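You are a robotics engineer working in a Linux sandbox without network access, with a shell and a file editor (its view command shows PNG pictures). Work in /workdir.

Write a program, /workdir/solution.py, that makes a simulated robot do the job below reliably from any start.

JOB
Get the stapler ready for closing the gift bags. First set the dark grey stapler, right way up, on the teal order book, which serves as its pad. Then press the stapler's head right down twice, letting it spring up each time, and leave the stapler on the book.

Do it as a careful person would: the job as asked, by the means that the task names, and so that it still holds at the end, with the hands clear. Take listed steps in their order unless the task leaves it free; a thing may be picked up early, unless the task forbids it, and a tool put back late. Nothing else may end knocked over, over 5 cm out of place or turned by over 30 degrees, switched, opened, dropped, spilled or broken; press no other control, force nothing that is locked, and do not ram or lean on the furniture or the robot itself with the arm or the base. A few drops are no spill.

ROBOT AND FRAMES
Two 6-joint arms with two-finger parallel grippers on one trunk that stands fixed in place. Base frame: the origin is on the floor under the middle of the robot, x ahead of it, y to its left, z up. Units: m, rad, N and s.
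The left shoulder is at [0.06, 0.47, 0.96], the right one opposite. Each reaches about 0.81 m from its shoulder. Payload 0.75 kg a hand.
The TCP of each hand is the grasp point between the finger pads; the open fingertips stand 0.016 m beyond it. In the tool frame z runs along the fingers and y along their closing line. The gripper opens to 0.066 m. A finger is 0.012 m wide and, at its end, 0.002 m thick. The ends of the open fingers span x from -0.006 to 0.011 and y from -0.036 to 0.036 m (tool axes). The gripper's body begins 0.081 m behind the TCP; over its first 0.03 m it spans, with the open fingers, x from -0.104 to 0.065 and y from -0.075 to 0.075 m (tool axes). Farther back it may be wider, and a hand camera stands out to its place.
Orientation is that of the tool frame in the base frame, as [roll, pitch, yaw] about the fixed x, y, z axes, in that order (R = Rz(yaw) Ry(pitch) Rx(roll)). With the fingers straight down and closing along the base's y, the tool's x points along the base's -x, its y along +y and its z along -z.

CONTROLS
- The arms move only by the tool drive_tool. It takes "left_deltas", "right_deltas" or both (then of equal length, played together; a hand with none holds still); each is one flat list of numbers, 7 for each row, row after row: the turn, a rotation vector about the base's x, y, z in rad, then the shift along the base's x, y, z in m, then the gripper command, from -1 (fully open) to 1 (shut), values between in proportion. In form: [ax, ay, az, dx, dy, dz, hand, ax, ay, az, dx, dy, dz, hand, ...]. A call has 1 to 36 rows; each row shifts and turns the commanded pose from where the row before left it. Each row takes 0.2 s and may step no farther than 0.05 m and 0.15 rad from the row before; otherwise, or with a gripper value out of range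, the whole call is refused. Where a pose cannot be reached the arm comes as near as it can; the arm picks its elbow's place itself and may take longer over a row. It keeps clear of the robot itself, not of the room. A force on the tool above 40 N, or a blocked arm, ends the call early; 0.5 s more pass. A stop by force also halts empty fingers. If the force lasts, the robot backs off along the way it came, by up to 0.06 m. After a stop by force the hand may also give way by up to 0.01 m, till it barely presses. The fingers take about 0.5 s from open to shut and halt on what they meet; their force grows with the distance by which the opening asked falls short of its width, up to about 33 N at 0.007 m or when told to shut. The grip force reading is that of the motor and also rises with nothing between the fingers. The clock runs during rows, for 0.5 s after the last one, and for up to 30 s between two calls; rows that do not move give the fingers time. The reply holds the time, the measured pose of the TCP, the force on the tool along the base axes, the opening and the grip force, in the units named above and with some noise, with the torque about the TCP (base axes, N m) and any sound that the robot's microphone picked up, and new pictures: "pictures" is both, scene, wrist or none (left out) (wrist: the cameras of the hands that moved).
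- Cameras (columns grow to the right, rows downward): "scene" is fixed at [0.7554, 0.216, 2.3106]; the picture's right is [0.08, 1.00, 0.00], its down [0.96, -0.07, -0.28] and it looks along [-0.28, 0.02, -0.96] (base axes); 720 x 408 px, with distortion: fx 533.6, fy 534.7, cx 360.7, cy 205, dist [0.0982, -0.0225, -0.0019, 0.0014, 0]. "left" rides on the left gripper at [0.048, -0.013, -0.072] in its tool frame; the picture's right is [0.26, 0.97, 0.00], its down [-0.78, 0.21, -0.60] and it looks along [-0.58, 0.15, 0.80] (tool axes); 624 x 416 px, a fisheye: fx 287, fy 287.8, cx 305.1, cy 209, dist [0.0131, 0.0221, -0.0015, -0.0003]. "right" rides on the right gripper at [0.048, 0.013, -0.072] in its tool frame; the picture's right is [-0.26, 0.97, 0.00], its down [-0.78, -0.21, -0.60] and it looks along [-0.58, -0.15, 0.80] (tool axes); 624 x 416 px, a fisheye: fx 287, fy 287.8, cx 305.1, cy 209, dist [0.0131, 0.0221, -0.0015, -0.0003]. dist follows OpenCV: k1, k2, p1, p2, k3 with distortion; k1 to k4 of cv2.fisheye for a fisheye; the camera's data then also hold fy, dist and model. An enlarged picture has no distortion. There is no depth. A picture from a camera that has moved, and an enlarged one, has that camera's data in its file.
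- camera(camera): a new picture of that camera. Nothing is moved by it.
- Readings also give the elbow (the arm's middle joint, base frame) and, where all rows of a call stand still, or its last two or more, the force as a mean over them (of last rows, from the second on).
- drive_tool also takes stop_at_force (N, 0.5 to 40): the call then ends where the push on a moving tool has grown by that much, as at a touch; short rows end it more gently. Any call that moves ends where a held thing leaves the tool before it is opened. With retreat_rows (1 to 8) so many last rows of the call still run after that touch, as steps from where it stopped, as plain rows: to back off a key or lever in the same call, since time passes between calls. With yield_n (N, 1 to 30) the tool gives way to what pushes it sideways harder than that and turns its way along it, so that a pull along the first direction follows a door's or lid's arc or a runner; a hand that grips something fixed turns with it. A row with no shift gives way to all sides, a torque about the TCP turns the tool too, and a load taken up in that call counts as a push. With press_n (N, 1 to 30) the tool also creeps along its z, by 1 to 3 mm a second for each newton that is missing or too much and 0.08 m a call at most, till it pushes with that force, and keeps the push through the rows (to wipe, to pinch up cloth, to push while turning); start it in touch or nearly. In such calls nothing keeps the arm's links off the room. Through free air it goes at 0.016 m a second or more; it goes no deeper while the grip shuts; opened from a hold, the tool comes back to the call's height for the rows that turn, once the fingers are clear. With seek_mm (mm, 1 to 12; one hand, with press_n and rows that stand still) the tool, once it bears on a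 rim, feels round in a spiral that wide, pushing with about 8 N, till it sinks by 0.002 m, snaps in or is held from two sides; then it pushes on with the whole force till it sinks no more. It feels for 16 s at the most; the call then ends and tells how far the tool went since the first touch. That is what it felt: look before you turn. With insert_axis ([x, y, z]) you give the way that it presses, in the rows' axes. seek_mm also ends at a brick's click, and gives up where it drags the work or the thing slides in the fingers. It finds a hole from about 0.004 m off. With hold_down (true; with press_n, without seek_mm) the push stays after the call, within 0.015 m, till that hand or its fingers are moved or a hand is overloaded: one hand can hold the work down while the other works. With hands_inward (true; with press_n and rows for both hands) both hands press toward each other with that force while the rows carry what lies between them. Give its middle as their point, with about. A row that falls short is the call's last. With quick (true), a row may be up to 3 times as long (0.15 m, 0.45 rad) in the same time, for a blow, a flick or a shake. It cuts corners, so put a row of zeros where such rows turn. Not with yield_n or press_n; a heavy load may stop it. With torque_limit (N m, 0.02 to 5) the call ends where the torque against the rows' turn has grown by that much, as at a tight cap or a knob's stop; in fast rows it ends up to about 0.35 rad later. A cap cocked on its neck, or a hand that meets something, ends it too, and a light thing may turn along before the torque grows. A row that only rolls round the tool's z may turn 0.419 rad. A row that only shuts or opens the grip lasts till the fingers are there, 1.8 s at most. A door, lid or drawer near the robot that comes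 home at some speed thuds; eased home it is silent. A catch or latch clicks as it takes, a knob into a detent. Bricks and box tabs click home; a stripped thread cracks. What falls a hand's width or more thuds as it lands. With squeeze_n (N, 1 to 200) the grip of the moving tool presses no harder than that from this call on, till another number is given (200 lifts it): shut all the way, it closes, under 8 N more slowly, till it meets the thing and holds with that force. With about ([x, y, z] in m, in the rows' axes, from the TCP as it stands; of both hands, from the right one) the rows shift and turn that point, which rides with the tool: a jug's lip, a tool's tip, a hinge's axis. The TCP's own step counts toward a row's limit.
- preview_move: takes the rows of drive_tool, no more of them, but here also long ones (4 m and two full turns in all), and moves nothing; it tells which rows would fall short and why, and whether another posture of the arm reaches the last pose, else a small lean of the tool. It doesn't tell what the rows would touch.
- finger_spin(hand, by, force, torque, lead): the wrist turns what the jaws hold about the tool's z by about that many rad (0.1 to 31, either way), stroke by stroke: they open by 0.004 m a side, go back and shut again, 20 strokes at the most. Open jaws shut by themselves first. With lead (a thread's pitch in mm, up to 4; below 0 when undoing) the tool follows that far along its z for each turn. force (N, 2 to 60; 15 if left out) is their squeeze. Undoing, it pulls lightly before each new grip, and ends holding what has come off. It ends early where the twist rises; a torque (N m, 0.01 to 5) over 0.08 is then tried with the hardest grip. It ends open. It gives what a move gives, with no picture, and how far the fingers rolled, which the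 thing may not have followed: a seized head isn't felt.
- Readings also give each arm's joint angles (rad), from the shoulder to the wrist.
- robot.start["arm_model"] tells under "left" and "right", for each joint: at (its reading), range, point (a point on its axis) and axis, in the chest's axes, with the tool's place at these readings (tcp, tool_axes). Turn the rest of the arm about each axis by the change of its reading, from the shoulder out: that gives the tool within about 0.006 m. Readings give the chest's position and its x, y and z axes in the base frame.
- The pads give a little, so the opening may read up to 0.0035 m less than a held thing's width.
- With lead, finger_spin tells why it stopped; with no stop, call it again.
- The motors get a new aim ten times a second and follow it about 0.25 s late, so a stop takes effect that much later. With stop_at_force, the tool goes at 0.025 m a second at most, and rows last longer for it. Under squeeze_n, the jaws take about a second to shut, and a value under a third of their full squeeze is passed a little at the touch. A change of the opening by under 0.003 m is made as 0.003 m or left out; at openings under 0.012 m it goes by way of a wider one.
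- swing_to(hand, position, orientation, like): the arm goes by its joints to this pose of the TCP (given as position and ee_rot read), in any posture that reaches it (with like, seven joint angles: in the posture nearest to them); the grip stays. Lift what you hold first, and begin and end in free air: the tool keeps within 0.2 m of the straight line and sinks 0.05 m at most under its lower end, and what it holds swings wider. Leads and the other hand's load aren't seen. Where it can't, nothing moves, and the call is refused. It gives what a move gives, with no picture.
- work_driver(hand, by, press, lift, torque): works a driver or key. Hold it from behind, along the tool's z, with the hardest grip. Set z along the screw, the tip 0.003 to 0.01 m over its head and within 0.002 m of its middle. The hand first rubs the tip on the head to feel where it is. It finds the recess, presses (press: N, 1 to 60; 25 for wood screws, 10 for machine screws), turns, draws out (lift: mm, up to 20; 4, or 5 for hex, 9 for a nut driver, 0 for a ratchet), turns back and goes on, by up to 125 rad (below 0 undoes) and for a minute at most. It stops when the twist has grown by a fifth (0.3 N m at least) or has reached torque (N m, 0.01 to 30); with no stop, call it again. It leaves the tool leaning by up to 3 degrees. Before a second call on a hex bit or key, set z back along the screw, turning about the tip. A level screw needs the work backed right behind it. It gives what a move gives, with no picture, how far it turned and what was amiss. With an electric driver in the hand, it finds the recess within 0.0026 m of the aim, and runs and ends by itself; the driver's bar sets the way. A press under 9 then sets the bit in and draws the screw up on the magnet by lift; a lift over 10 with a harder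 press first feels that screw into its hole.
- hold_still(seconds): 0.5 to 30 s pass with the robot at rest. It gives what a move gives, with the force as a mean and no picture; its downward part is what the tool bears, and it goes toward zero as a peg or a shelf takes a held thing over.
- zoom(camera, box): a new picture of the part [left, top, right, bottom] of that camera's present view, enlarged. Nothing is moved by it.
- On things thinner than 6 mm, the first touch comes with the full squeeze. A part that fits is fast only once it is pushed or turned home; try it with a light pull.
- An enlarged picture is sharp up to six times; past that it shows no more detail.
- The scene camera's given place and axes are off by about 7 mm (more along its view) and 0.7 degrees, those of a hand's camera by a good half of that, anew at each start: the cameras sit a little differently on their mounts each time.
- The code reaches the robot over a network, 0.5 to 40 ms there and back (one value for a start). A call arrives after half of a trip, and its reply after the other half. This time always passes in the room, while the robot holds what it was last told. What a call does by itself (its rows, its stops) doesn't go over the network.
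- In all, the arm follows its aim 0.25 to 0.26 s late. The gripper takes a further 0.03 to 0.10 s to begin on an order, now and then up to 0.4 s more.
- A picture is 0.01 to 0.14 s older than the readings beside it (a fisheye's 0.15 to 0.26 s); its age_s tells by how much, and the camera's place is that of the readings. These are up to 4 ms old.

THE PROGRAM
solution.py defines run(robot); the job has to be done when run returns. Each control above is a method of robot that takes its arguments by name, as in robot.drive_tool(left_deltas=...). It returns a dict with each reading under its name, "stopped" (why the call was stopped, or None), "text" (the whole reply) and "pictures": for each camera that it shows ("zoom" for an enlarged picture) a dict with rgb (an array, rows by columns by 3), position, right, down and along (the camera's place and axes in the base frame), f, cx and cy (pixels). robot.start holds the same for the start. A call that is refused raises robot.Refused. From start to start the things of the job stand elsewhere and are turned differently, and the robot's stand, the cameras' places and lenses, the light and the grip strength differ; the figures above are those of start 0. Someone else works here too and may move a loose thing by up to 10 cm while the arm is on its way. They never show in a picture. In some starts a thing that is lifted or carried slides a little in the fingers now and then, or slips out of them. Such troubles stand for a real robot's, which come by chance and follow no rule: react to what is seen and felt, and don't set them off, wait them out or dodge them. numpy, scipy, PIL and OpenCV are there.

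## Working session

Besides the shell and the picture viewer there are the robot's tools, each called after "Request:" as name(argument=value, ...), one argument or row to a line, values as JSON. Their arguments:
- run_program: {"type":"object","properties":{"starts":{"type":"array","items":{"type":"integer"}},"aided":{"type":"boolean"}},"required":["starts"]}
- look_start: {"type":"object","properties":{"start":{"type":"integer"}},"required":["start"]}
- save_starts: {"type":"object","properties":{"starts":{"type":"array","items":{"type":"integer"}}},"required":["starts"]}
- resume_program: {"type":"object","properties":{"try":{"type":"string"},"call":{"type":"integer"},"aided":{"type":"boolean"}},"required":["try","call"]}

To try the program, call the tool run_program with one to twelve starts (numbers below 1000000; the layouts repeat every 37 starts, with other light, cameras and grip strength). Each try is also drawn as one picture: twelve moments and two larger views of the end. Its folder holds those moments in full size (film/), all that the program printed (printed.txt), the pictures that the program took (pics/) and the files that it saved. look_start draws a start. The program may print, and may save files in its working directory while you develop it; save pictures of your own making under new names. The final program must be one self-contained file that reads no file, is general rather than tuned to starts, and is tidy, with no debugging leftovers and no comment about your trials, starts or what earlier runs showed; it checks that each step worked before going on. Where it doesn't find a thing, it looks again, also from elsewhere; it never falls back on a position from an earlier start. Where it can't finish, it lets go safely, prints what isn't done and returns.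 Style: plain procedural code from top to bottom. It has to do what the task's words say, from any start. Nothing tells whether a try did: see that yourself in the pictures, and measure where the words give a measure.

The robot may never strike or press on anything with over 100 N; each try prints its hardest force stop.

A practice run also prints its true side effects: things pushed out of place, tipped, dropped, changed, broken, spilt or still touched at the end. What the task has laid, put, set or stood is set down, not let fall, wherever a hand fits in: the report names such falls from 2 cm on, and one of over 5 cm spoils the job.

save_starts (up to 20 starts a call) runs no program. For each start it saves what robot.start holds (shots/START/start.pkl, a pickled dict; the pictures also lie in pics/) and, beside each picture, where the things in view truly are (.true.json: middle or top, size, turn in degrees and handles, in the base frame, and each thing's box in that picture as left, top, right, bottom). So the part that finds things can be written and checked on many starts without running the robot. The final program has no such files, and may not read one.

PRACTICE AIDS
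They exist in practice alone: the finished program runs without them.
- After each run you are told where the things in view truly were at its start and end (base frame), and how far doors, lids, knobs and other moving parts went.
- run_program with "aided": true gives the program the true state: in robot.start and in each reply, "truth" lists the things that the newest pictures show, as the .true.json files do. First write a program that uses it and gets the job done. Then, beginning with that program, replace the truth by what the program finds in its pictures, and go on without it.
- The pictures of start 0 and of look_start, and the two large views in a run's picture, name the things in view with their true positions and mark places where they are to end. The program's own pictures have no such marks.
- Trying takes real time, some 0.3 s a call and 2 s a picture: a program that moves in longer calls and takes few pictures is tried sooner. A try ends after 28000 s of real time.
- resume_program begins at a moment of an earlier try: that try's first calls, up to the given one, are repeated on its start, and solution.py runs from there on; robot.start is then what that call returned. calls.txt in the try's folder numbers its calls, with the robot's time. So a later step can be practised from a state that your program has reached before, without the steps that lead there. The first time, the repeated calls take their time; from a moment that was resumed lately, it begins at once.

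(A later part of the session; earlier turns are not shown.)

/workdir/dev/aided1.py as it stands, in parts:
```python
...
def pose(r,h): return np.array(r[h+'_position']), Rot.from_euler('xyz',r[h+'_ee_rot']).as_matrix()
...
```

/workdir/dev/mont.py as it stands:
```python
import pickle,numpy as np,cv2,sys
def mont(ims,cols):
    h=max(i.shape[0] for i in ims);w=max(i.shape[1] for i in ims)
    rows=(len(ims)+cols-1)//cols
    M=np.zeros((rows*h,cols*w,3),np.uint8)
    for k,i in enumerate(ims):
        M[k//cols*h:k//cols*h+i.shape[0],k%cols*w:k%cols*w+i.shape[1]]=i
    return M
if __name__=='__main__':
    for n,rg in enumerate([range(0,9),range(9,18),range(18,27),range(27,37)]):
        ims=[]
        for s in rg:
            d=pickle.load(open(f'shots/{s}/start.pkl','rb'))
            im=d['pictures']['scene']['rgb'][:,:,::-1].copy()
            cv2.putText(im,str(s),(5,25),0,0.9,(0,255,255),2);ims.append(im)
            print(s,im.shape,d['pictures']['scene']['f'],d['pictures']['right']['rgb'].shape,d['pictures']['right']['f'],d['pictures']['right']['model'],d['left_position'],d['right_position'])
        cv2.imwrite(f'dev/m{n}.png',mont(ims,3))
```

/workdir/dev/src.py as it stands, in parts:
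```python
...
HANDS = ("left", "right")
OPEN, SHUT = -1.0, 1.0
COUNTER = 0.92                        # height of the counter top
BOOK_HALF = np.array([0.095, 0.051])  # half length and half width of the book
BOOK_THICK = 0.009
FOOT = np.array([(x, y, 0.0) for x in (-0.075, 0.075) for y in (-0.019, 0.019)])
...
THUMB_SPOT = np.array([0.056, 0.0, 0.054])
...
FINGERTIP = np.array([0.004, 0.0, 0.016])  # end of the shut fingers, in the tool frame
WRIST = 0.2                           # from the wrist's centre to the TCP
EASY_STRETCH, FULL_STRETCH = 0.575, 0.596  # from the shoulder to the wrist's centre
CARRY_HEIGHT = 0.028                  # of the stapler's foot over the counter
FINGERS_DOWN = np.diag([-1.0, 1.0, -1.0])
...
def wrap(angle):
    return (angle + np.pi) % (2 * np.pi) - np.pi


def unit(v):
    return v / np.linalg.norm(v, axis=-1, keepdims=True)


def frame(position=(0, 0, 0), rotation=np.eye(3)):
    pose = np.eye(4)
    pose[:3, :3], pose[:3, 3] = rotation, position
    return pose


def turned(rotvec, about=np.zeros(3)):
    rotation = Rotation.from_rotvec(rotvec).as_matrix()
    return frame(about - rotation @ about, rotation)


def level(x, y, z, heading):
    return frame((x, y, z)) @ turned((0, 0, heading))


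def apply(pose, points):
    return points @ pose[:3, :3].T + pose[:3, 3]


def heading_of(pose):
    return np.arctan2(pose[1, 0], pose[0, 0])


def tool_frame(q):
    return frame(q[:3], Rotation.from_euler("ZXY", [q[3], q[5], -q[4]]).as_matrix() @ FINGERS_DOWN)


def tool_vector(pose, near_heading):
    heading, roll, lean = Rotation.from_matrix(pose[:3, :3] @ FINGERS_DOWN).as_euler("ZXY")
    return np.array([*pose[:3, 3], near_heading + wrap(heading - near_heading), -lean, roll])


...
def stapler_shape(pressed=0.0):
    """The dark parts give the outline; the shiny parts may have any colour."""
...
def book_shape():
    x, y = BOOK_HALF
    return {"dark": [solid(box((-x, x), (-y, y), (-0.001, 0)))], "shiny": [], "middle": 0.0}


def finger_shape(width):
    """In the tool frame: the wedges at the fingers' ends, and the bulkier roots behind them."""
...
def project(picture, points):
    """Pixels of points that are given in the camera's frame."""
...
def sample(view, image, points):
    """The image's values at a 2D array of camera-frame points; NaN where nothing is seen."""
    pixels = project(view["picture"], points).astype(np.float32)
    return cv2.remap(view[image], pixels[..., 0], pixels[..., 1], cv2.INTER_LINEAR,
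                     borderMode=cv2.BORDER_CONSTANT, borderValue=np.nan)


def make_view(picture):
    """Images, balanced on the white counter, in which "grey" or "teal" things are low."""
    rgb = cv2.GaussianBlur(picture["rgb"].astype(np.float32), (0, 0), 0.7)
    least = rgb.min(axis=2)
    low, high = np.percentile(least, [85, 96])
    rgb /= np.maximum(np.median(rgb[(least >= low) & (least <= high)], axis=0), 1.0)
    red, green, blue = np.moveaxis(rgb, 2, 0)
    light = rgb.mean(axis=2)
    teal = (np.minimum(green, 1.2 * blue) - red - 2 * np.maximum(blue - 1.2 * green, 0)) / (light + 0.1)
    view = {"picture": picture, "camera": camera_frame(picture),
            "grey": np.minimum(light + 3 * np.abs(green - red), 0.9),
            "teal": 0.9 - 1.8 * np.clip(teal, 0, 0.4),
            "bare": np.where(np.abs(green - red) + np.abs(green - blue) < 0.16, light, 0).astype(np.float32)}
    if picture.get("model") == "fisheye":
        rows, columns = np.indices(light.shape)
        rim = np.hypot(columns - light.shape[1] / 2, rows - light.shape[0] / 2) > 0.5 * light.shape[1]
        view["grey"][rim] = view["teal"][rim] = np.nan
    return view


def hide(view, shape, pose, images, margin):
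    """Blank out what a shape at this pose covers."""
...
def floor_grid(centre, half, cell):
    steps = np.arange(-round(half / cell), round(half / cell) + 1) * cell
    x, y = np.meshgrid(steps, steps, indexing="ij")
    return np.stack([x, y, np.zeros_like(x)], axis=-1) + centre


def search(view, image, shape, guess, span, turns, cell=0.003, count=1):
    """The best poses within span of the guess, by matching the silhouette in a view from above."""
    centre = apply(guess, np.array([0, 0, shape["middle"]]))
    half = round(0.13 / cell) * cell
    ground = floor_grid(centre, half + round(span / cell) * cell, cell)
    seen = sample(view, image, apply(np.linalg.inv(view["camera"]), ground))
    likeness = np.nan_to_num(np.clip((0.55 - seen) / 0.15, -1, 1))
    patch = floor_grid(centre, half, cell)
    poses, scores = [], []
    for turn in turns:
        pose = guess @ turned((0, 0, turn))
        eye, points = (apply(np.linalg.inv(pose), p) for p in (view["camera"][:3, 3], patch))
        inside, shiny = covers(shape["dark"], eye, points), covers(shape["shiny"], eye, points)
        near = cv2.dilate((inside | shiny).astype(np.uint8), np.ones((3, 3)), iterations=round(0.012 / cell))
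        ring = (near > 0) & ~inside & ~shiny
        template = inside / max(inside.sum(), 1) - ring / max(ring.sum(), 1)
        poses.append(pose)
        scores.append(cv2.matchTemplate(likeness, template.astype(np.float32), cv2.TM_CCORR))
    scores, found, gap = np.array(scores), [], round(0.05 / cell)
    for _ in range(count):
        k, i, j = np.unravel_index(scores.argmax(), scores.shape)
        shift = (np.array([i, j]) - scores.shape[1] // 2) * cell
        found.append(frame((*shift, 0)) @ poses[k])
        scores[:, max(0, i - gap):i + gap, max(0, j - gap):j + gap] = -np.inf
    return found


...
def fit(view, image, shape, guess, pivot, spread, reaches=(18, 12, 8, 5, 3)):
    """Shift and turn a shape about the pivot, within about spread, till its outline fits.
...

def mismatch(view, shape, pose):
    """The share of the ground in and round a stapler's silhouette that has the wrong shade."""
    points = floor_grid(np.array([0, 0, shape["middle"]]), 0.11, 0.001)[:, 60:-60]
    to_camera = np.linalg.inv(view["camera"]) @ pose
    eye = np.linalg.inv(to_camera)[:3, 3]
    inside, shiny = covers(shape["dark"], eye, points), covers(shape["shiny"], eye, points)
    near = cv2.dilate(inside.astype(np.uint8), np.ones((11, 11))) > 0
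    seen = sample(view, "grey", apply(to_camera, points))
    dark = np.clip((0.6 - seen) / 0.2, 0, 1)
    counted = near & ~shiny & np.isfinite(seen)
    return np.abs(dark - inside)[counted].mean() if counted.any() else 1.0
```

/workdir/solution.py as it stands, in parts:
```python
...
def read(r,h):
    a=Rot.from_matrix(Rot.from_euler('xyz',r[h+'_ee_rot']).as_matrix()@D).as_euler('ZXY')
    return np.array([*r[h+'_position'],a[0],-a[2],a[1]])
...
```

```bash
cd /workdir; cat > dev/t2.py <<'E'
import sys,pickle,glob,json,time,numpy as np,cv2
sys.path.insert(0,'dev')
from src import *
S=stapler_shape();B=book_shape()
def tool(r,h): return frame(r[h+'_position'],Rotation.from_euler('xyz',r[h+'_ee_rot']).as_matrix())
def calib(r,h):
    v=make_view(r['pictures'][h]);T=tool(r,h);F=finger_shape(r[h+'_grip_width'])
    P,sh,n=fit(v,'grey',F,T,T[:3,3],np.array([.005]*3+[.001]*3),(30,24,16,10,6,3))
    return v,P,sh,n
def d(P,W): 
    E=np.linalg.inv(W)@P; return ' '.join('%5.1f'%x for x in [*E[:3,3]*1000,*np.degrees(Rotation.from_matrix(E[:3,:3]).as_rotvec())])
for dd in sorted(glob.glob('runs/006_*')):
    L=dict(pickle.load(open(dd+'/log.pkl','rb'))); s=int(dd.split('start')[1]); r0=pickle.load(open(f'shots/{s}/start.pkl','rb'))
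    print(s,'cal',' | '.join('%s %.2f %d'%(d(P,tool(r,h))[:17],sh,n) for r,h in((r0,'left'),(L['rad'],'left'),(L['ax'],'left'),(r0,'right'),(L['book'],'right')) for v,P,sh,n in[calib(r,h)]))
    for tag,c in(('zs','zoom'),('ax','left')):
        r=L[tag];st=[t for t in r['truth'] if t['name']=='dark grey stapler'][0]
        W=level(*st['centre'][:2],.92,np.radians(st['yaw']-90)); t=time.time()
        if c=='zoom': v=make_view(r['pictures'][c]); piv=W[:3,3]; sp=np.array([.02,.02,.002,.01,.01,.1])
        else:
            _,P,sh,n=calib(L['rad'],c); v=make_view(r['pictures'][c]); T=tool(r,c)
            v['camera']=T@np.linalg.inv(P)@tool(L['rad'],c)@np.linalg.inv(T)@v['camera']
            hide(v,finger_shape(r[c+'_grip_width']),T,['grey'],4); piv=T[:3,3]; sp=np.array([.02,.02,.008,.05,.05,.08])
        out=''
        for fl in(0,np.pi):
            G=W@turned((0,0,fl))
            for span in(.04,.01): G=search(v,'grey',S,G,span,np.radians([-5,0,5]),.002)[0]
            P,sh,n=fit(v,'grey',S,G,piv,sp); out+=' | %s %.2f %3d mm %.3f'%(d(P,W) if fl==0 else '',sh,n,mismatch(v,S,P))
        print('  ',tag,out,'%.1f'%(time.time()-t))
E
python3 dev/t2.py
```

```text
1 cal  -4.4  -2.5   2.7 0.92 103 |  -4.6  -2.4   3.5 0.95 106 |  -4.1  -2.4   3.2 0.80 90 |   4.0  -0.9  -6.2 1.00 114 |   3.5  -1.3  -6.1 1.00 114
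   zs  |   8.5   2.6  -1.8   1.2  -0.1  -0.7 1.00 205 mm 0.227 |  0.71 169 mm 0.268 0.5
   ax  |   6.4  -5.4   8.2   1.4  -4.1  -2.5 1.00 206 mm 0.271 |  0.59  99 mm 0.268 0.6
13 cal  -2.6   4.1   4.3 0.84 91 |  -2.5   3.8   4.9 0.93 100 |  -2.5   4.1   4.4 0.74 80 |  -2.2   1.0  -8.2 0.98 113 |  -1.6   0.4  -7.9 0.96 110
   zs  | -12.2   3.1  -1.9   0.1   0.0   0.6 1.00 208 mm 0.210 |  0.84 154 mm 0.249 0.5
   ax  |   0.4   4.7   1.6   1.3  -0.1   2.3 0.98 189 mm 0.063 |  0.82 149 mm 0.133 0.5
16 cal  -2.5   0.6  -1.1 1.00 113 |  -2.1   0.1  -0.8 0.82 93 |  -2.4   0.4  -1.0 0.88 100 |  -2.0  -3.0  -5.8 1.00 114 |  -1.0  -2.7  -5.5 0.97 111
   zs  | -10.2  -2.9  -4.9  -0.3  -0.6   0.2 0.94 215 mm 0.053 |  0.64 156 mm 0.195 0.5
   ax  |  -2.4   9.4   9.4  -1.5   1.9  -2.7 1.00 160 mm 0.232 |  0.73 190 mm 0.313 0.6
17 cal   2.6   1.3  -4.3 0.96 109 |   2.7   1.3  -4.3 1.00 113 |   3.0   1.4  -4.0 1.00 113 |   1.5   1.3   4.0 1.00 111 |   1.5   1.4   3.3 0.99 110
   zs  |  -9.1  -5.1  -0.7  -0.4   0.1  -1.0 1.00 212 mm 0.049 |  0.69 166 mm 0.186 0.4
   ax  |   3.4   3.0  -3.1   1.6  -1.0  -1.1 0.91 212 mm 0.081 |  0.68 177 mm 0.300 0.5
22 cal   0.6  -3.0  -2.5 1.00 114 |   0.2  -2.8  -2.4 1.00 114 |   0.1  -2.8  -2.2 0.99 113 |  -4.9   3.2  11.0 1.00 110 |  -5.2   2.5  11.1 0.99 109
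   zs  |  -5.0  -0.1   7.5   0.1   0.9  -0.1 1.00 202 mm 0.197 |  0.97 196 mm 0.237 0.5
   ax  |   0.9  -4.1  -4.9  -1.5  -2.3   0.6 1.00 213 mm 0.146 |  0.70 143 mm 0.305 0.5
27 cal   1.8  -0.8  -2.6 0.94 106 |   1.3  -0.9  -2.6 1.00 113 |   1.1  -1.2  -2.4 1.00 113 |  -2.4   0.2   1.5 0.98 109 |  -1.9  -0.7   2.0 0.97 108
   zs  |   8.6  -0.9  -8.0  -0.0   0.2   0.6 0.97 208 mm 0.118 |  0.69 142 mm 0.166 0.5
   ax  |   0.2   1.9  -4.8  -1.1  -2.1  -2.7 0.94 218 mm 0.089 |  0.57 110 mm 0.362 0.5
31 cal   2.8  -1.9  -0.9 0.95 106 |   2.5  -2.4  -0.9 0.97 109 |   1.1  -2.5  -4.5 0.46 53 |  -3.6  -2.3   2.6 1.00 111 |  -3.3  -2.9   2.9 0.99 110
   zs  |   3.4  -5.9   0.4   0.1   0.7   0.7 0.79 141 mm 0.191 |  0.68 149 mm 0.261 0.5
   ax  |  -5.4   9.4  -1.8   0.6   2.1  -3.3 0.97 138 mm 0.039 |  0.58 117 mm 0.136 0.6
33 cal  -0.1   3.2  -1.4 0.91 101 |  -0.4   3.5  -0.9 0.96 107 |  -0.3   3.5  -1.1 1.00 111 |   0.6  -2.0   0.4 1.00 112 |   1.0  -2.4   0.6 0.96 107
   zs  |  -2.7  -1.8   1.3   0.0   0.1   0.1 1.00 182 mm 0.137 |  0.90 182 mm 0.140 0.4
   ax  |   3.9   2.1   3.5   2.6  -1.2  -1.7 1.00 219 mm 0.067 |  0.80 161 mm 0.167 0.5
4 cal  -1.3  -0.8   3.4 1.00 111 |  -1.0  -0.7   3.8 0.95 105 |  -1.5  -1.1   4.3 0.50 56 |   1.6   1.9   6.4 0.95 105 |   2.6   2.1   6.2 0.98 109
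   zs  |   5.5  22.4   1.8   0.9  -0.3  -0.5 1.00 222 mm 0.143 |  0.74 170 mm 0.205 0.5
   ax  | -10.0   5.6   3.1  -1.6   0.8  -4.7 0.98 166 mm 0.080 |  0.86 166 mm 0.187 0.5
6 cal   3.2  -1.7  -2.7 1.00 114 |   3.5  -1.7  -2.5 0.98 112 |   3.1  -2.6  -2.7 0.97 111 |   2.8  -4.1   0.4 0.97 108 |   2.8  -4.2   0.8 0.99 110
   zs  |   1.7 -14.2   1.6  -0.7  -0.2  -0.1 1.00 242 mm 0.204 |  0.75 165 mm 0.297 0.5
   ax  |   3.1  18.2 -23.6   4.7   0.1   0.1 0.93 213 mm 0.085 |  0.54 129 mm 0.400 0.5
```

```bash
cd /workdir; cat > dev/t3.py <<'E'
import sys,pickle,glob,numpy as np,cv2
sys.path.insert(0,'dev')
from src import *
from mont import mont
ims=[]
def g(v,k):
    a=v[k]; im=cv2.applyColorMap(np.uint8(np.nan_to_num(a)*255),cv2.COLORMAP_TURBO); return cv2.resize(im,(480,300))
for s,tag,c,k in((1,'zs','zoom','grey'),(1,'ax','left','grey'),(22,'zs','zoom','grey'),(33,'zs','zoom','grey'),(16,'ax','left','grey'),(22,'book','right','grey'),(22,'book','right','teal'),(1,'book','right','teal')):
    r=dict(pickle.load(open(f'runs/006_start{s}/log.pkl','rb')))[tag]; ims.append(g(make_view(r['pictures'][c]),k))
L=pickle.load(open('runs/004_start34/log.pkl','rb'))
for t,r in L:
    if t in('carry','phover','back'): ims.append(g(make_view(r['pictures']['left']),'grey'))
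ims.append(cv2.applyColorMap(np.uint8(np.tile(np.floor(np.linspace(0,.999,480)*10)/10*255,(60,1))),cv2.COLORMAP_TURBO))
cv2.imwrite('dev/v.png',mont(ims,4))
E
python3 dev/t3.py
```

```text
(no output)
```

View /workdir/dev/v.png

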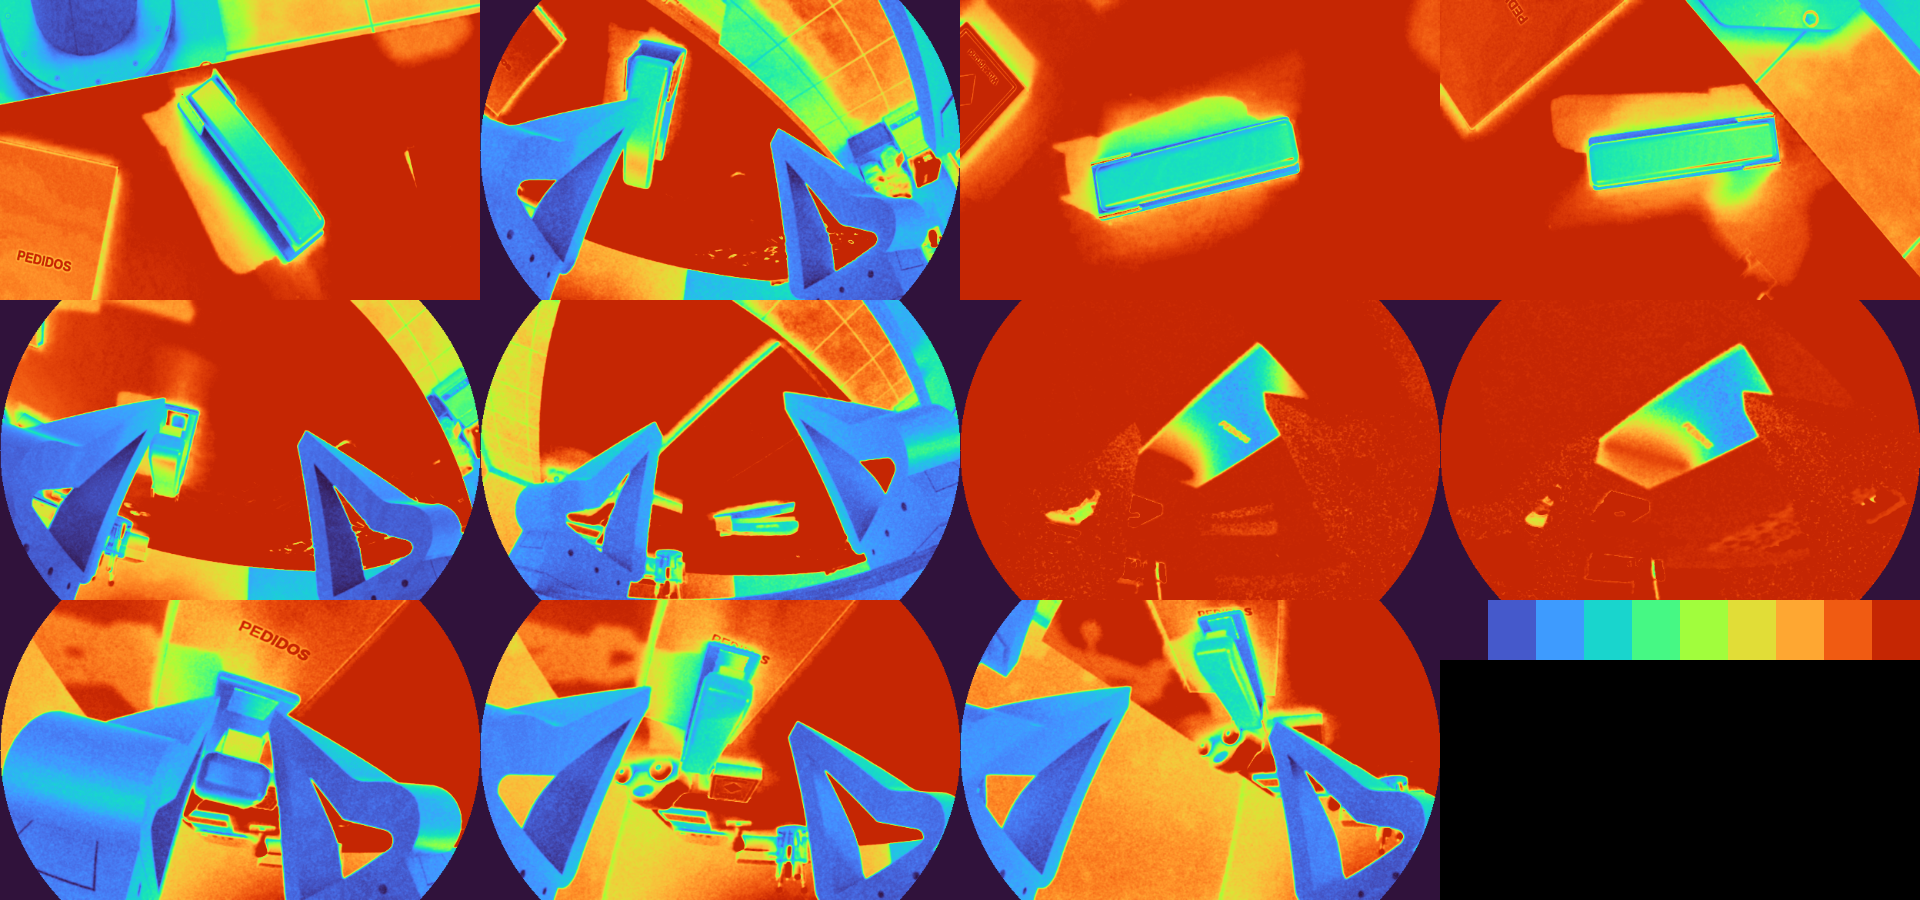

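```bash
cd /workdir; python3 - <<'E'
s=open('dev/src.py').read()
s=s[:s.index('def mismatch')]
s=s.replace('''"grey": np.minimum(light + 3 * np.abs(green - red), 0.9),''','''"grey": np.minimum(light + 2 * np.maximum(np.abs(green - red) / (light + 0.1) - 0.06, 0), 0.9),''')
s=s.replace('0.9 - 1.8 * np.clip(teal, 0, 0.4)','0.9 - 2.4 * np.clip(teal, 0, 0.25)')
s=s.replace('np.clip((0.55 - seen) / 0.15, -1, 1)','np.clip((0.62 - seen) / 0.25, -1, 1)')
s=s.replace('EASY_STRETCH, FULL_STRETCH = 0.575, 0.596','EASY_STRETCH, FULL_STRETCH = 0.578, 0.6').replace('CARRY_HEIGHT = 0.028','CARRY_HEIGHT = 0.026')
s+='''# ---------------------------------------------------------------- moving the arms

def reading(rig, hand):
    reply = rig["reply"]
    rotation = Rotation.from_euler("xyz", reply[hand + "_ee_rot"]).as_matrix()
    return tool_vector(frame(reply[hand + "_position"], rotation), rig["command"][hand][3])


def where(rig, hand):
    """The hand's true pose, as far as the pictures have told it."""
    return reading(rig, hand) + rig["bias"][hand]


def finger_axis(q):
    heading, lean, roll = q[..., 3], q[..., 4], q[..., 5]
    ahead, aside = np.sin(lean), np.cos(lean) * np.sin(roll)
    return np.stack([ahead * np.cos(heading) - aside * np.sin(heading),
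                     ahead * np.sin(heading) + aside * np.cos(heading),
                     -np.cos(lean) * np.cos(roll)], axis=-1)


def shoulder_to_wrist(rig, hand, q, standoff=0.0):
    return q[..., :3] - (WRIST + standoff) * finger_axis(q) - rig["shoulder"][hand]


def stretch(rig, hand, q, standoff=0.0):
    return np.linalg.norm(shoulder_to_wrist(rig, hand, q, standoff), axis=-1)


def bearing(rig, hand, point):
    offset = point[..., :2] - rig["shoulder"][hand][:2]
    return np.arctan2(offset[..., 1], offset[..., 0])


def facing(rig, hand, point, heading):
    """The same heading, counted from the arm's own direction so that the wrist never winds up."""
    outward = bearing(rig, hand, point)
    return outward + wrap(heading - outward)


def pulled_in(rig, hand, q):
    """The pose, shifted level towards the shoulder if the arm cannot stretch that far."""
    arm = shoulder_to_wrist(rig, hand, q)
    excess = np.hypot(*arm[:2]) - np.sqrt(max(FULL_STRETCH ** 2 - arm[2] ** 2, 0.01))
    return q - np.array([*unit(arm[:2]), 0, 0, 0, 0]) * max(excess, 0)


def tilted_to_reach(rig, hand, q, leans, most_roll, standoff=0.0, limit=EASY_STRETCH):
    """The pose, drawn back along the fingers by standoff and tilted just enough to be in reach."""
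    changes = np.array([(0, 0, 0, 0, lean - q[4], roll) for lean in [q[4], *leans]
                        for roll in np.linspace(-most_roll, most_roll, 41)])
    excess = np.maximum(stretch(rig, hand, q + changes - rig["bias"][hand], standoff) - limit, 0)
    best = q + changes[np.argmin(np.hypot(changes[:, 4], 1.3 * changes[:, 5]) + 30 * excess)]
    best[:3] -= standoff * finger_axis(best)
    return best


def drive(rig, hand, goal, step=0.035, pause=0):
    """Take the commanded pose straight to the goal. False if the arm stopped on the way."""
    start = rig["command"][hand]
    change = goal - start
    count = int(np.ceil(max(np.linalg.norm(change[:3]) / step, np.abs(change[3:]).sum() / (3.5 * step), 1)))
    path = [start] + [pulled_in(rig, hand, start + change * (i + 1) / count) for i in range(count)]
    path += path[-1:] * pause
    while len(path) > 1:
        part, path = path[:37], path[36:]
        rows = []
        for a, b in zip(part, part[1:]):
            turn = Rotation.from_matrix(tool_frame(b)[:3, :3] @ tool_frame(a)[:3, :3].T).as_rotvec()
            rows += [*turn, *(b - a)[:3], rig["grip"][hand]]
        rig["reply"] = rig["robot"].drive_tool(**{hand + "_deltas": [float(x) for x in rows]}, pictures="none")
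        rig["command"][hand] = part[-1]
        dbg_move(rig, hand)  #DBG
        if rig["reply"]["stopped"] or "out of reach" in rig["reply"]["text"]:
            rig["command"][hand] = reading(rig, hand)
            return False
    return True


def travel(rig, hand, target):
    """A long move through free air to a true pose."""
    for _ in range(3):
        if drive(rig, hand, target - rig["bias"][hand], pause=1):
            return True
    return False


def settle(rig, hand, target, tolerance=0.003, tries=4, step=0.02):
    """Bring the hand to a true pose; the command leads by as much as the soft joints trail."""
    aim = pulled_in(rig, hand, target - rig["bias"][hand])
    most_lead = np.array([0.015, 0.015, 0.025, 0.06, 0.06, 0.06])
    for _ in range(tries):
        lead = np.clip(rig["command"][hand] - reading(rig, hand), -most_lead, most_lead)
        drive(rig, hand, aim + lead, step)
        error = aim - reading(rig, hand)
        if np.abs(error[:3]).max() < tolerance and np.abs(error[3:]).max() < 0.03:
            return True
    return False


def set_grip(rig, hand, grip):
    rig["grip"][hand] = grip
    drive(rig, hand, rig["command"][hand], pause=4)
    return rig["reply"][hand + "_grip_width"]


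def back_off(rig, hand):
    """Draw the hand back along its fingers and up, clear of everything on the counter."""
    q = where(rig, hand)
    if q[2] < COUNTER + 0.11:
        q[:3] += np.array([0, 0, 0.01]) - 0.05 * finger_axis(q)
        settle(rig, hand, q, tolerance=0.008, tries=3)
        q[2] = max(q[2], COUNTER + 0.13)
        travel(rig, hand, q)


def park(rig, hand, outward=0.0):
    """Put the open hand beside the work, where it hides nothing from the scene camera."""
    back_off(rig, hand)
    rig["grip"][hand], rig["bias"][hand] = OPEN, np.zeros(6)
    x, y, _ = rig["shoulder"][hand]
    spot = np.array([x + 0.21, y + np.sign(y) * (0.04 + outward), COUNTER + 0.21, 0, 0, 0])
    if np.abs(reading(rig, hand) - spot).max() > 0.04:
        travel(rig, hand, spot)


# ---------------------------------------------------------------- looking

def find_mount(rig, hand, picture):
    """Measure where the hand camera sits from the open fingertips that it sees."""
    view = make_view(picture)
    tool = tool_frame(reading(rig, hand))
    fingers = finger_shape(rig["reply"][hand + "_grip_width"])
    spread = np.array([0.005, 0.005, 0.005, 0.001, 0.001, 0.001])
    seen, share, _ = fit(view, "grey", fingers, tool, tool[:3, 3], spread, (30, 24, 16, 10, 6, 3))
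    if share > rig["mount_share"][hand]:
        rig["mount"][hand] = np.linalg.inv(seen if share > 0.6 else tool) @ view["camera"]
        rig["mount_share"][hand] = share


def hand_view(rig, hand):
    """A new picture from the hand camera, placed at the hand's true pose, without the fingers."""
    reply = rig["robot"].camera(camera=hand)
    picture = reply["pictures"][hand]
    if rig["grip"][hand] == OPEN and rig["mount_share"][hand] < 0.9:
        find_mount(rig, hand, picture)
    view, tool = make_view(picture), tool_frame(where(rig, hand))
    view["camera"] = tool @ rig["mount"][hand]
    hide(view, finger_shape(rig["reply"][hand + "_grip_width"]), tool, ("grey", "teal"), 4)
    dbg_keep(rig, hand, reply, view)  #DBG
    return view


def locate(view, image, shape, guess, pivot, spread, span):
    """Search near the guess, then fit. Returns what fit does."""
    turns = np.radians([-8, -4, 0, 4, 8])
    start = search(view, image, shape, guess, span, turns, 0.002)[0]
    start = search(view, image, shape, start, 0.01, turns / 2, 0.002)[0]
    return fit(view, image, shape, start, pivot, spread)


def correct_hand(rig, hand, thing, seen):
    """Given where a thing is and where the hand camera saw it, say where the hand truly is."""
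    believed = where(rig, hand)
    true = tool_vector(thing @ np.linalg.inv(seen) @ tool_frame(believed), believed[3])
    rig["bias"][hand] += true - believed
    return true - believed


def first_sight(rig, hand, stapler):
    """Find the stapler from the hand, with either end as its nose. Returns its pose, or None."""
    view, spread = hand_view(rig, hand), np.array([0.02, 0.02, 0.012, 0.06, 0.06, 0.08])
    ways = [stapler, stapler @ turned((0, 0, np.pi))]
    fits = [locate(view, "grey", stapler_shape(), way, where(rig, hand)[:3], spread, 0.045) for way in ways]
    best = int(fits[1][1] > fits[0][1] + 0.03)
    seen, share, count = fits[best]
    dbg_fit(rig, "first", ways[best], fits[best], stapler_shape(), fits[1 - best][1])  #DBG
    if share < 0.75 or count < 100:
        return None
    correct_hand(rig, hand, ways[best], seen)
    return ways[best]


def still_there(rig, hand, stapler):
    """Whether the stapler is seen where it is expected; if so, the hand's pose is refined by it."""
    view, spread = hand_view(rig, hand), np.array([0.004, 0.004, 0.003, 0.015, 0.015, 0.03])
    seen, share, count = fit(view, "grey", stapler_shape(), stapler, where(rig, hand)[:3], spread)
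    dbg_fit(rig, "again", stapler, (seen, share, count), stapler_shape())  #DBG
    if share < 0.7 or count < 40 or np.linalg.norm(seen[:3, 3] - stapler[:3, 3]) > 0.015:
        return False
    correct_hand(rig, hand, stapler, seen)
    return True


def close_view(rig, view, point):
    """An enlarged scene picture round a point."""
    picture = view["picture"]
    local = apply(np.linalg.inv(view["camera"]), point)
    centre, half = project(picture, local), 0.125 * picture["f"] / local[2]
    size = np.array(picture["rgb"].shape[1::-1])
    corner = np.clip(centre - half, 0, size - 2 * half)
    reply = rig["robot"].zoom(camera="scene", box=[int(x) for x in (*corner, *(corner + 2 * half))])
    zoomed = make_view(reply["pictures"]["zoom"])
    dbg_keep(rig, "zoom", reply, zoomed)  #DBG
    return zoomed


def find_in_scene(rig, view, image, shape, height_at, ends, hidden=None):
    """The level pose of a thing anywhere on the working part of the counter, or None."""
    spread = np.array([0.02, 0.02, 0.006, 0.02, 0.02, 0.1])
    middle = level(0.5, 0, height_at(np.array([0.5, 0, COUNTER])), 0)
    for rough in search(view, image, shape, middle, 0.42, np.radians(np.arange(0, 180, 10)), 0.004, 3):
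        rough[2, 3] = height_at(rough[:3, 3])
        zoomed = close_view(rig, view, rough[:3, 3])
        fits = [locate(zoomed, image, shape, rough @ turned((0, 0, end)), rough[:3, 3], spread, 0.025)
                for end in ends]
        seen, share, count = max(fits, key=lambda result: result[1])
        dbg_fit(rig, "scene " + image, rough, (seen, share, count), shape, min(f[1] for f in fits))  #DBG
        if share > 0.65 and count > 130:
            return level(*seen[:2, 3], height_at(seen[:3, 3]), heading_of(seen))
    return None


def book_margin(book, points):
    """How far inside the book's edges all the points lie; negative if some stick out."""
    return (BOOK_HALF - np.abs(apply(np.linalg.inv(book), points)[..., :2])).min()


def survey(rig, outward):
    """Park both hands and find the stapler and the book. Returns them with the scene view."""
    for hand in HANDS:
        park(rig, hand, outward)
    reply = rig["robot"].camera(camera="scene")
    view = make_view(reply["pictures"]["scene"])
    dbg_keep(rig, "scene", reply, view)  #DBG
    book = find_in_scene(rig, view, "teal", book_shape(), lambda point: COUNTER + BOOK_THICK, [0])
    if book is None:
        return None, None, view
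    stapler = find_in_scene(rig, view, "grey", stapler_shape(),
                            lambda point: COUNTER + BOOK_THICK * (book_margin(book, point) > 0), [0, np.pi])
    return stapler, book, view


def free_spots(view, stapler):
    """Poses (x, y, z, heading) at which the stapler could stand on bare counter between the arms."""
    cell, centre = 0.004, np.array([0.48, 0.05, COUNTER])
    ground = floor_grid(centre, 0.32, cell)
    light = sample(view, "bare", apply(np.linalg.inv(view["camera"]), ground))
    local = np.abs(apply(np.linalg.inv(stapler), ground))
    bare = (np.nan_to_num(light) > 0.62) | ((local[..., 0] < 0.085) & (local[..., 1] < 0.04))
    bare = cv2.morphologyEx(bare.astype(np.uint8), cv2.MORPH_CLOSE, np.ones((3, 3)))
    room = cv2.distanceTransform(np.pad(bare, 1), cv2.DIST_L2, 5)[1:-1, 1:-1] * cell
    spots = np.array([(centre[0] + x, centre[1] + y, COUNTER, heading)
                      for x in np.arange(-0.2, 0.2, 0.0125) for y in np.arange(-0.2, 0.2, 0.0125)
                      for heading in np.radians(np.arange(0, 360, 15))])
    along = np.column_stack([np.cos(spots[:, 3]), np.sin(spots[:, 3])])
    spine = spots[:, None, :2] + along[:, None] * np.linspace(-0.06, 0.06, 5)[:, None]
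    index = np.round((spine - ground[0, 0, :2]) / cell).astype(int)
    return spots[room[index[..., 0], index[..., 1]].min(axis=1) > 0.036]


# ---------------------------------------------------------------- planning

def grasp_pose(spots, grasp):
    """Hand poses that hold the head of staplers at spots (x, y, z, heading).

    A grasp is (turn, lean, back): the hand's heading against the stapler's, its lean, and how far
    behind the stapler's middle, as the hand sees it, the fingers close.
    """
    turn, lean, back = grasp
    heading = spots[..., 3] + turn
    height = 0.034 - 0.13 * back * np.cos(turn)
    return np.stack([spots[..., 0] - back * np.cos(heading), spots[..., 1] - back * np.sin(heading),
                     spots[..., 2] + height, heading, lean + 0 * heading, 0 * heading], axis=-1)


def effort(rig, hand, spots, grasp, most_roll):
    """How awkward it is for a hand to hold the stapler in this way just over each spot."""
    q = grasp_pose(spots, grasp) + np.array([0, 0, 0.02, 0, 0, 0])
    twist = np.abs(wrap(q[..., 3] - bearing(rig, hand, q)))
    costs = []
    for roll in np.linspace(-most_roll, most_roll, 9):
        length = stretch(rig, hand, q + np.array([0, 0, 0, 0, 0, roll]))
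        costs.append(4 * abs(roll) + 10 * np.maximum(length - 0.55, 0) + 60 * np.maximum(length - EASY_STRETCH, 0))
    return np.min(costs, axis=0) + 10 * np.maximum(twist - 1.9, 0)


def plan_carry(rig, stapler, book, view):
    """The next carry as (hand, grasp, spot, onto_book).

    Where no hand reaches both the stapler and the book with ease, the stapler goes first to a free
    spot on the counter from which it can be taken on.
    """
    start = np.array([*stapler[:3, 3], heading_of(stapler)])
    skews = np.array([0, -0.17, 0.17] * 2)
    goals = np.array([(*book[:3, 3], heading_of(book) + skew + np.pi * (i > 2)) for i, skew in enumerate(skews)])
    ways = [(hand, (turn, lean, back)) for hand in HANDS for turn in (0, np.pi)
            for lean in np.radians([0, 10, 20, 28, 35]) for back in (0, 0.012, 0.024)]
    hold = np.array([0.8 * lean ** 2 + 20 * back for _, (_, lean, back) in ways])
    pick = hold + [effort(rig, hand, start, grasp, 0.5) for hand, grasp in ways]
    place = np.array([effort(rig, hand, goals, grasp, 0.0) + 2 * np.abs(skews) for hand, grasp in ways])
    direct = pick[:, None] + place
    way, goal = np.unravel_index(direct.argmin(), direct.shape)
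    spots = free_spots(view, stapler)
    print("  plan direct %.2f" % direct.min(), ways[way], len(spots))  #DBG
    if len(spots):
        there = np.array([effort(rig, hand, spots, grasp, 0.0) for hand, grasp in ways])
        onward = (there + (hold + place.min(axis=1))[:, None]).min(axis=0)
        length = np.linalg.norm(spots[:, :2] - start[:2], axis=1) + 0.1 * np.abs(wrap(spots[:, 3] - start[3]))
        relay = pick[:, None] + there + onward + length + 0.7
        print("  plan relay %.2f" % relay.min(), ways[relay.min(1).argmin()], spots[relay.min(0).argmin()])  #DBG
        if relay.min() < direct.min():
            way, spot = np.unravel_index(relay.argmin(), relay.shape)
            return *ways[way], spots[spot], False
    return *ways[way], goals[goal], True


# ---------------------------------------------------------------- picking up and setting down

def holding(rig, hand):
    return 0.015 < rig["reply"][hand + "_grip_width"] < 0.045


def pick_up(rig, hand, grasp, stapler):
    """Close in on the stapler under the hand camera and grip it. Returns its pose, or None."""
    turn, lean, back = grasp
    leans = np.arange(lean, np.radians(40), 0.02)

    def approach(standoff, behind, above):
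        q = grasp_pose(np.array([*stapler[:3, 3], heading_of(stapler)]), (turn, lean, back))
        q[3] = facing(rig, hand, q, q[3])
        q[:3] += [-behind * np.cos(q[3]), -behind * np.sin(q[3]), above]
        return tilted_to_reach(rig, hand, q, leans, 0.6, standoff, EASY_STRETCH + 0.006)

    travel(rig, hand, approach(0.085, 0.03, 0.015))
    seen = first_sight(rig, hand, stapler)
    if seen is None:
        return None
    turn += heading_of(seen) - heading_of(stapler)
    stapler = seen
    for stage in ((0.055, 0.012, 0.005), (0.027, 0, 0), (0, 0, 0)):
        settle(rig, hand, approach(*stage), tolerance=0.004, tries=3)
        if not still_there(rig, hand, stapler):
            return None
    if np.abs(approach(0, 0, 0) - where(rig, hand))[:3].max() > 0.004:
        settle(rig, hand, approach(0, 0, 0))
        if not still_there(rig, hand, stapler):
            return None
    print("  grasp err", np.round((where(rig, hand) - approach(0, 0, 0)) * [1e3, 1e3, 1e3, 57, 57, 57], 1), np.round(np.degrees(where(rig, hand)[3:])))  #DBG
    set_grip(rig, hand, SHUT)
    if not holding(rig, hand):
        set_grip(rig, hand, OPEN)
        return None
    return stapler


def see_held(rig, hand, view, held):
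    """The stapler's pose in the tool frame as the picture shows it; the old one if it doesn't."""
    tool = tool_frame(where(rig, hand))
    spread = np.array([0.003, 0.003, 0.004, 0.06, 0.06, 0.06])
    seen, share, count = fit(view, "grey", stapler_shape(), tool @ held, tool[:3, 3], spread, (24, 18, 12, 8, 5, 3))
    dbg_fit(rig, "held", tool @ held, (seen, share, count), stapler_shape())  #DBG
    return np.linalg.inv(tool) @ seen if share > 0.7 and count > 40 else held


def holding_pose(rig, hand, held, goal, height):
    """The hand pose that has the held stapler level over the goal, its foot at the given height."""
    tool = frame((0, 0, height - goal[2, 3])) @ goal @ np.linalg.inv(held)
    q = tool_vector(tool, bearing(rig, hand, goal[:3, 3]))
    q[4] = np.clip(q[4], -0.3, 0.75)
    return tilted_to_reach(rig, hand, q, [], 0.2, limit=FULL_STRETCH - 0.008)


def carry(rig, hand, target):
    """Go to the target in short legs, which keeps the height true. False if the load is lost."""
    start = where(rig, hand)
    change = target - start
    legs = int(np.ceil(max(np.linalg.norm(change[:3]) / 0.05, abs(change[3]) / 0.35)))
    for leg in range(1, legs + 1):
        settle(rig, hand, start + change * leg / legs, tolerance=0.005, tries=3 if leg == legs else 1)
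        if not holding(rig, hand):
            return False
    return True


def lower(rig, hand, target):
    """Sink at the target until the hand stops following, that is, until the stapler stands."""
    heights = [where(rig, hand)[2]]
    for _ in range(20):
        command = rig["command"][hand].copy()
        command[:2] += np.clip(0.5 * (target - where(rig, hand))[:2], -0.002, 0.002)
        command[2] -= 0.005
        drive(rig, hand, command)
        heights.append(where(rig, hand)[2])
        lag = reading(rig, hand)[2] - rig["command"][hand][2]
        print("    lower h %.1f lag %.1f" % (1e3 * (heights[-1] - target[2]), 1e3 * lag), rig["reply"][hand + "_contact_force"])  #DBG
        stalled = len(heights) > 3 and heights[-3] - heights[-1] < 0.003
        if not holding(rig, hand) or (stalled and lag > 0.010) or lag > 0.02:
            return


def move_stapler(rig, stapler, book, view):
    """One carry: onto the book, or to a spot from which the book can be reached."""
    hand, grasp, spot, onto_book = plan_carry(rig, stapler, book, view)
    stapler = pick_up(rig, hand, grasp, stapler)
    if stapler is None:
        print("The stapler was not where it had been seen; looking again.")
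        return
    held = np.linalg.inv(tool_frame(where(rig, hand))) @ stapler
    held[1, 3] -= apply(held, np.array([0, 0, 0.034]))[1]
    goal, height = level(*spot), COUNTER + CARRY_HEIGHT
    lifted = where(rig, hand) + np.array([0, 0, max(height - stapler[2, 3], 0.015), 0, 0, 0])
    settle(rig, hand, lifted, tolerance=0.005)
    if holding(rig, hand):
        held = see_held(rig, hand, hand_view(rig, hand), held)
    if holding(rig, hand) and carry(rig, hand, holding_pose(rig, hand, held, goal, height)):
        view = hand_view(rig, hand)
        held = see_held(rig, hand, view, held)
        if onto_book:
            hide(view, stapler_shape(), tool_frame(where(rig, hand)) @ held, ["teal"], 6)
            spread = np.array([0.015, 0.015, 0.004, 0.02, 0.02, 0.06])
            seen, share, count = locate(view, "teal", book_shape(), book, where(rig, hand)[:3], spread, 0.04)
            dbg_fit(rig, "book", book, (seen, share, count), book_shape())  #DBG
        carry(rig, hand, holding_pose(rig, hand, held, goal, height))
        lower(rig, hand, holding_pose(rig, hand, held, goal, goal[2, 3]))
        hand_view(rig, hand)  #DBG
    if not holding(rig, hand):
        print("The stapler slipped from the fingers; looking for it.")
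    command = rig["command"][hand].copy()
    command[2] = reading(rig, hand)[2]
    drive(rig, hand, command)
    set_grip(rig, hand, OPEN)


# ---------------------------------------------------------------- pressing

def thumb_pose(rig, hand, stapler, standoff, behind, above):
    """The hand pose with the fingertips over the front of the head and the camera before the nose."""
    spot = apply(stapler, THUMB_SPOT + [behind, 0, above])
    outward = bearing(rig, hand, spot)
    heading = outward + np.clip(wrap(heading_of(stapler) + np.pi - outward), -2.4, 2.4)
    q = tilted_to_reach(rig, hand, np.array([*spot, heading, 0, 0]), np.arange(-0.6, 0.7, 0.03), 0.6,
                        standoff + FINGERTIP[2], EASY_STRETCH - 0.005)
    q[:3] -= FINGERTIP[0] * tool_frame(q)[:3, 0]
    return q


def push_down(rig, hand, stapler):
    start = where(rig, hand)
    top = rig["command"][hand].copy()
    for i in range(16):
        command = rig["command"][hand].copy()
        command[:2] += np.clip(0.7 * (start - where(rig, hand))[:2], -0.003, 0.003)
        command[2] -= 0.007
        went = drive(rig, hand, command)
        force = rig["reply"][hand + "_contact_force"]
        hand_view(rig, hand)  #DBG
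        print("    push", np.round((where(rig, hand) - start) * [1e3, 1e3, 1e3, 57, 57, 57], 1), force, dbg_truth(rig))  #DBG
        if not went or np.linalg.norm(force) > 34:
            break
    drive(rig, hand, top + np.array([0, 0, 0.012, 0, 0, 0]), step=0.012)
    return True


def press_head(rig, stapler, wanted):
    """Press the head up to the wanted number of times. Returns how many presses were confirmed."""
    spot = apply(stapler, THUMB_SPOT)
    hand = min(HANDS, key=lambda h: np.linalg.norm(spot - rig["shoulder"][h]))
    travel(rig, hand, thumb_pose(rig, hand, stapler, 0.055, 0.02, 0.01))
    seen = first_sight(rig, hand, stapler)
    if seen is None:
        return 0
    if seen is not stapler:
        stapler = seen
        travel(rig, hand, thumb_pose(rig, hand, stapler, 0.055, 0.02, 0.01))
        if first_sight(rig, hand, stapler) is not stapler:
            return 0
    done = 0
    while done < wanted:
        rig["grip"][hand] = OPEN
        settle(rig, hand, thumb_pose(rig, hand, stapler, 0.0, 0, 0.025), tolerance=0.004)
        if not still_there(rig, hand, stapler):
            break
        set_grip(rig, hand, SHUT)
        settle(rig, hand, thumb_pose(rig, hand, stapler, 0.0, 0, 0.012), tolerance=0.002)
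        if not still_there(rig, hand, stapler):
            break
        settle(rig, hand, thumb_pose(rig, hand, stapler, 0.0, 0, 0.006), tolerance=0.002)
        print("  press pose", hand, np.round(np.degrees(where(rig, hand)[3:])), stretch(rig, hand, reading(rig, hand)))  #DBG
        done += push_down(rig, hand, stapler)
    return done


# ---------------------------------------------------------------- the job

def run(robot):
    start = robot.start
    rig = {"robot": robot, "reply": start,
           "shoulder": {h: np.add(start["chest position"], start["arm_model"][h]["point"][1]) for h in HANDS},
           "command": {h: np.zeros(6) for h in HANDS}, "grip": dict.fromkeys(HANDS, OPEN),
           "bias": {h: np.zeros(6) for h in HANDS}, "mount": {}, "mount_share": dict.fromkeys(HANDS, -1.0)}
    for hand in HANDS:
        rig["command"][hand] = reading(rig, hand)
        find_mount(rig, hand, start["pictures"][hand])
    presses, unseen = 0, 0
    for _ in range(6):
        stapler, book, view = survey(rig, 0.06 * min(unseen, 3))
        if stapler is None:
            unseen += 1
            continue
        margin = book_margin(book, apply(stapler, FOOT))
        print("survey margin %.1f" % (1e3 * margin), dbg_truth(rig), rig["reply"]["time"])  #DBG
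        if margin < (0.003 if presses < 2 else -0.005):
            move_stapler(rig, stapler, book, view)
        elif presses < 2:
            presses += press_head(rig, stapler, 2 - presses)
        else:
            print("Done: the stapler stands on the book and its head was pressed twice.")
            return
    for hand in HANDS:
        park(rig, hand)
    print("Not done.")
#DBG_REST
def dbg_truth(rig):
    T={t['name']:t for t in rig.get('truth') or []}
    s,h,b=T.get('dark grey stapler'),T.get('stapler head'),T.get('teal order book')
    return '%s %s %s'%(s and (s['centre'],s['yaw'],s['tilt'],s['foot_top_z'][0]),h and h['now'],b and (b['centre'][:2],b['yaw'])) if T else ''
def dbg_keep(rig,tag,reply,view):
    rig['truth']=reply.get('truth'); rig['n']=rig.get('n',0)+1; rig['view']=view
    d=dict(tag=tag,picture=view['picture'],camera=view['camera'],truth=rig['truth'],reply={k:v for k,v in rig['reply'].items() if k!='pictures'})
    if tag in HANDS: d.update(where=where(rig,tag),bias=rig['bias'][tag].copy(),mount=rig['mount'][tag])
    rig['rec']=d
    pickle.dump(d,open('v%03d.pkl'%rig['n'],'wb'))
def dbg_fit(rig,tag,guess,res,shape,other=None):
    seen,share,count=res; E=np.linalg.inv(guess)@seen; view=rig['view']
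    print('  v%03d %-10s'%(rig['n'],tag),' '.join('%5.1f'%x for x in [*E[:3,3]*1000,*np.degrees(Rotation.from_matrix(E[:3,:3]).as_rotvec())]),'sh %.2f n %d'%(share,count),'' if other is None else 'o %.2f'%other,dbg_truth(rig) if tag in('held','book') else '')
    rig['rec'].setdefault('fits',[]).append((tag,guess,seen,share,count)); pickle.dump(rig['rec'],open('v%03d.pkl'%rig['n'],'wb'))
def dbg_move(rig,hand):
    r=rig['reply']; extra=[l for l in r['text'].split('\\n') if not l.startswith(('left_','right_','chest','time')) and 'joints allow' not in l]
    if extra or r['stopped']: print('  !!',r['time'],extra,r['stopped'])
    open('moves.txt','a').write('%s %s cmd %s err %s F %s w %s str %.3f\\n'%(r['time'],hand,np.round(rig['command'][hand],3),np.round((reading(rig,hand)-rig['command'][hand])*[1e3,1e3,1e3,57,57,57],1),r[hand+'_contact_force'],r[hand+'_grip_width'],stretch(rig,hand,reading(rig,hand))))
_print=print
def print(*a):
    open('log.txt','a').write(' '.join(map(str,a))+'\\n')
    if not str(a[0]).startswith((' ','survey')): _print(*a)
'''
open('dev/src.py','w').write(s)
E
cat > dev/build.py <<'E'
import sys
s=open('dev/src.py').read()
if 'final' in sys.argv:
    s=s[:s.index('#DBG_REST')]
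    s=''.join(l for l in s.splitlines(True) if '#DBG' not in l)
open('solution.py','w').write(s)
compile(s,'solution.py','exec')
E
python3 dev/build.py; python3 dev/t1.py | head -4
```

```text
Traceback (most recent call last):
  File "/workdir/dev/t1.py", line 12, in <module>
    print(out,'%.1f'%(time.time()-t),end=' ;; ' if s%2==0 else '\n')
    ~~~~~^^^^^^^^^^^^^^^^^^^^^^^^^^^^^^^^^^^^^^^^^^^^^^^^^^^^^^^^^^^
TypeError: print() got an unexpected keyword argument 'end'
```

Request:
run_program(
  starts=[33],
  aided=true,
)

```text
start 33: the program ran to its end; ended at 138 s after 144 calls; force stops 0; side effects: none; picture: runs/007_start33/film.png
truly, at the start (base frame, m): dark grey stapler middle [0.386, 0.16, 0.937], turned 55.0 degrees; teal order book middle [0.402, -0.009, 0.924], turned -95.0 degrees; stapler head middle [0.389, 0.158, 0.952], turned to -0.0 degrees (shut 0.0, open 8.0); pack of cards middle [0.64, -0.05, 0.929], turned -98.0 degrees; toy car middle [0.63, -0.17, 0.951], turned -70.0 degrees
truly, at the end (base frame, m): dark grey stapler middle [0.404, -0.012, 0.946], turned 84.0 degrees; teal order book middle [0.402, -0.009, 0.924], turned -95.0 degrees; stapler head middle [0.408, -0.013, 0.961], turned to -0.0 degrees (shut 0.0, open 8.0); wrapping paper sheet middle [0.625, 0.562, 0.921], its own corners [[0.375, 0.864, 0.92], [0.396, 0.244, 0.92], [0.875, 0.26, 0.92], [0.855, 0.88, 0.921]], 100% lying open; wrapping paper sheet middle [0.635, 0.594, 0.921], its own corners [[0.383, 0.895, 0.92], [0.407, 0.276, 0.925], [0.886, 0.294, 0.92], [0.863, 0.913, 0.921]], 100% lying open
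truly, parts that move: stapler head turns from 0 (shut) to 8 (open) degrees: -0 at the start, -0 to 7.2 on the way, -0 at the end; top counter unit drawer slides from 0 (shut) to 455 (open) mm: 0 at the start, 0 to 0 on the way, 0 at the end
Done: the stapler stands on the book and its head was pressed twice.
```

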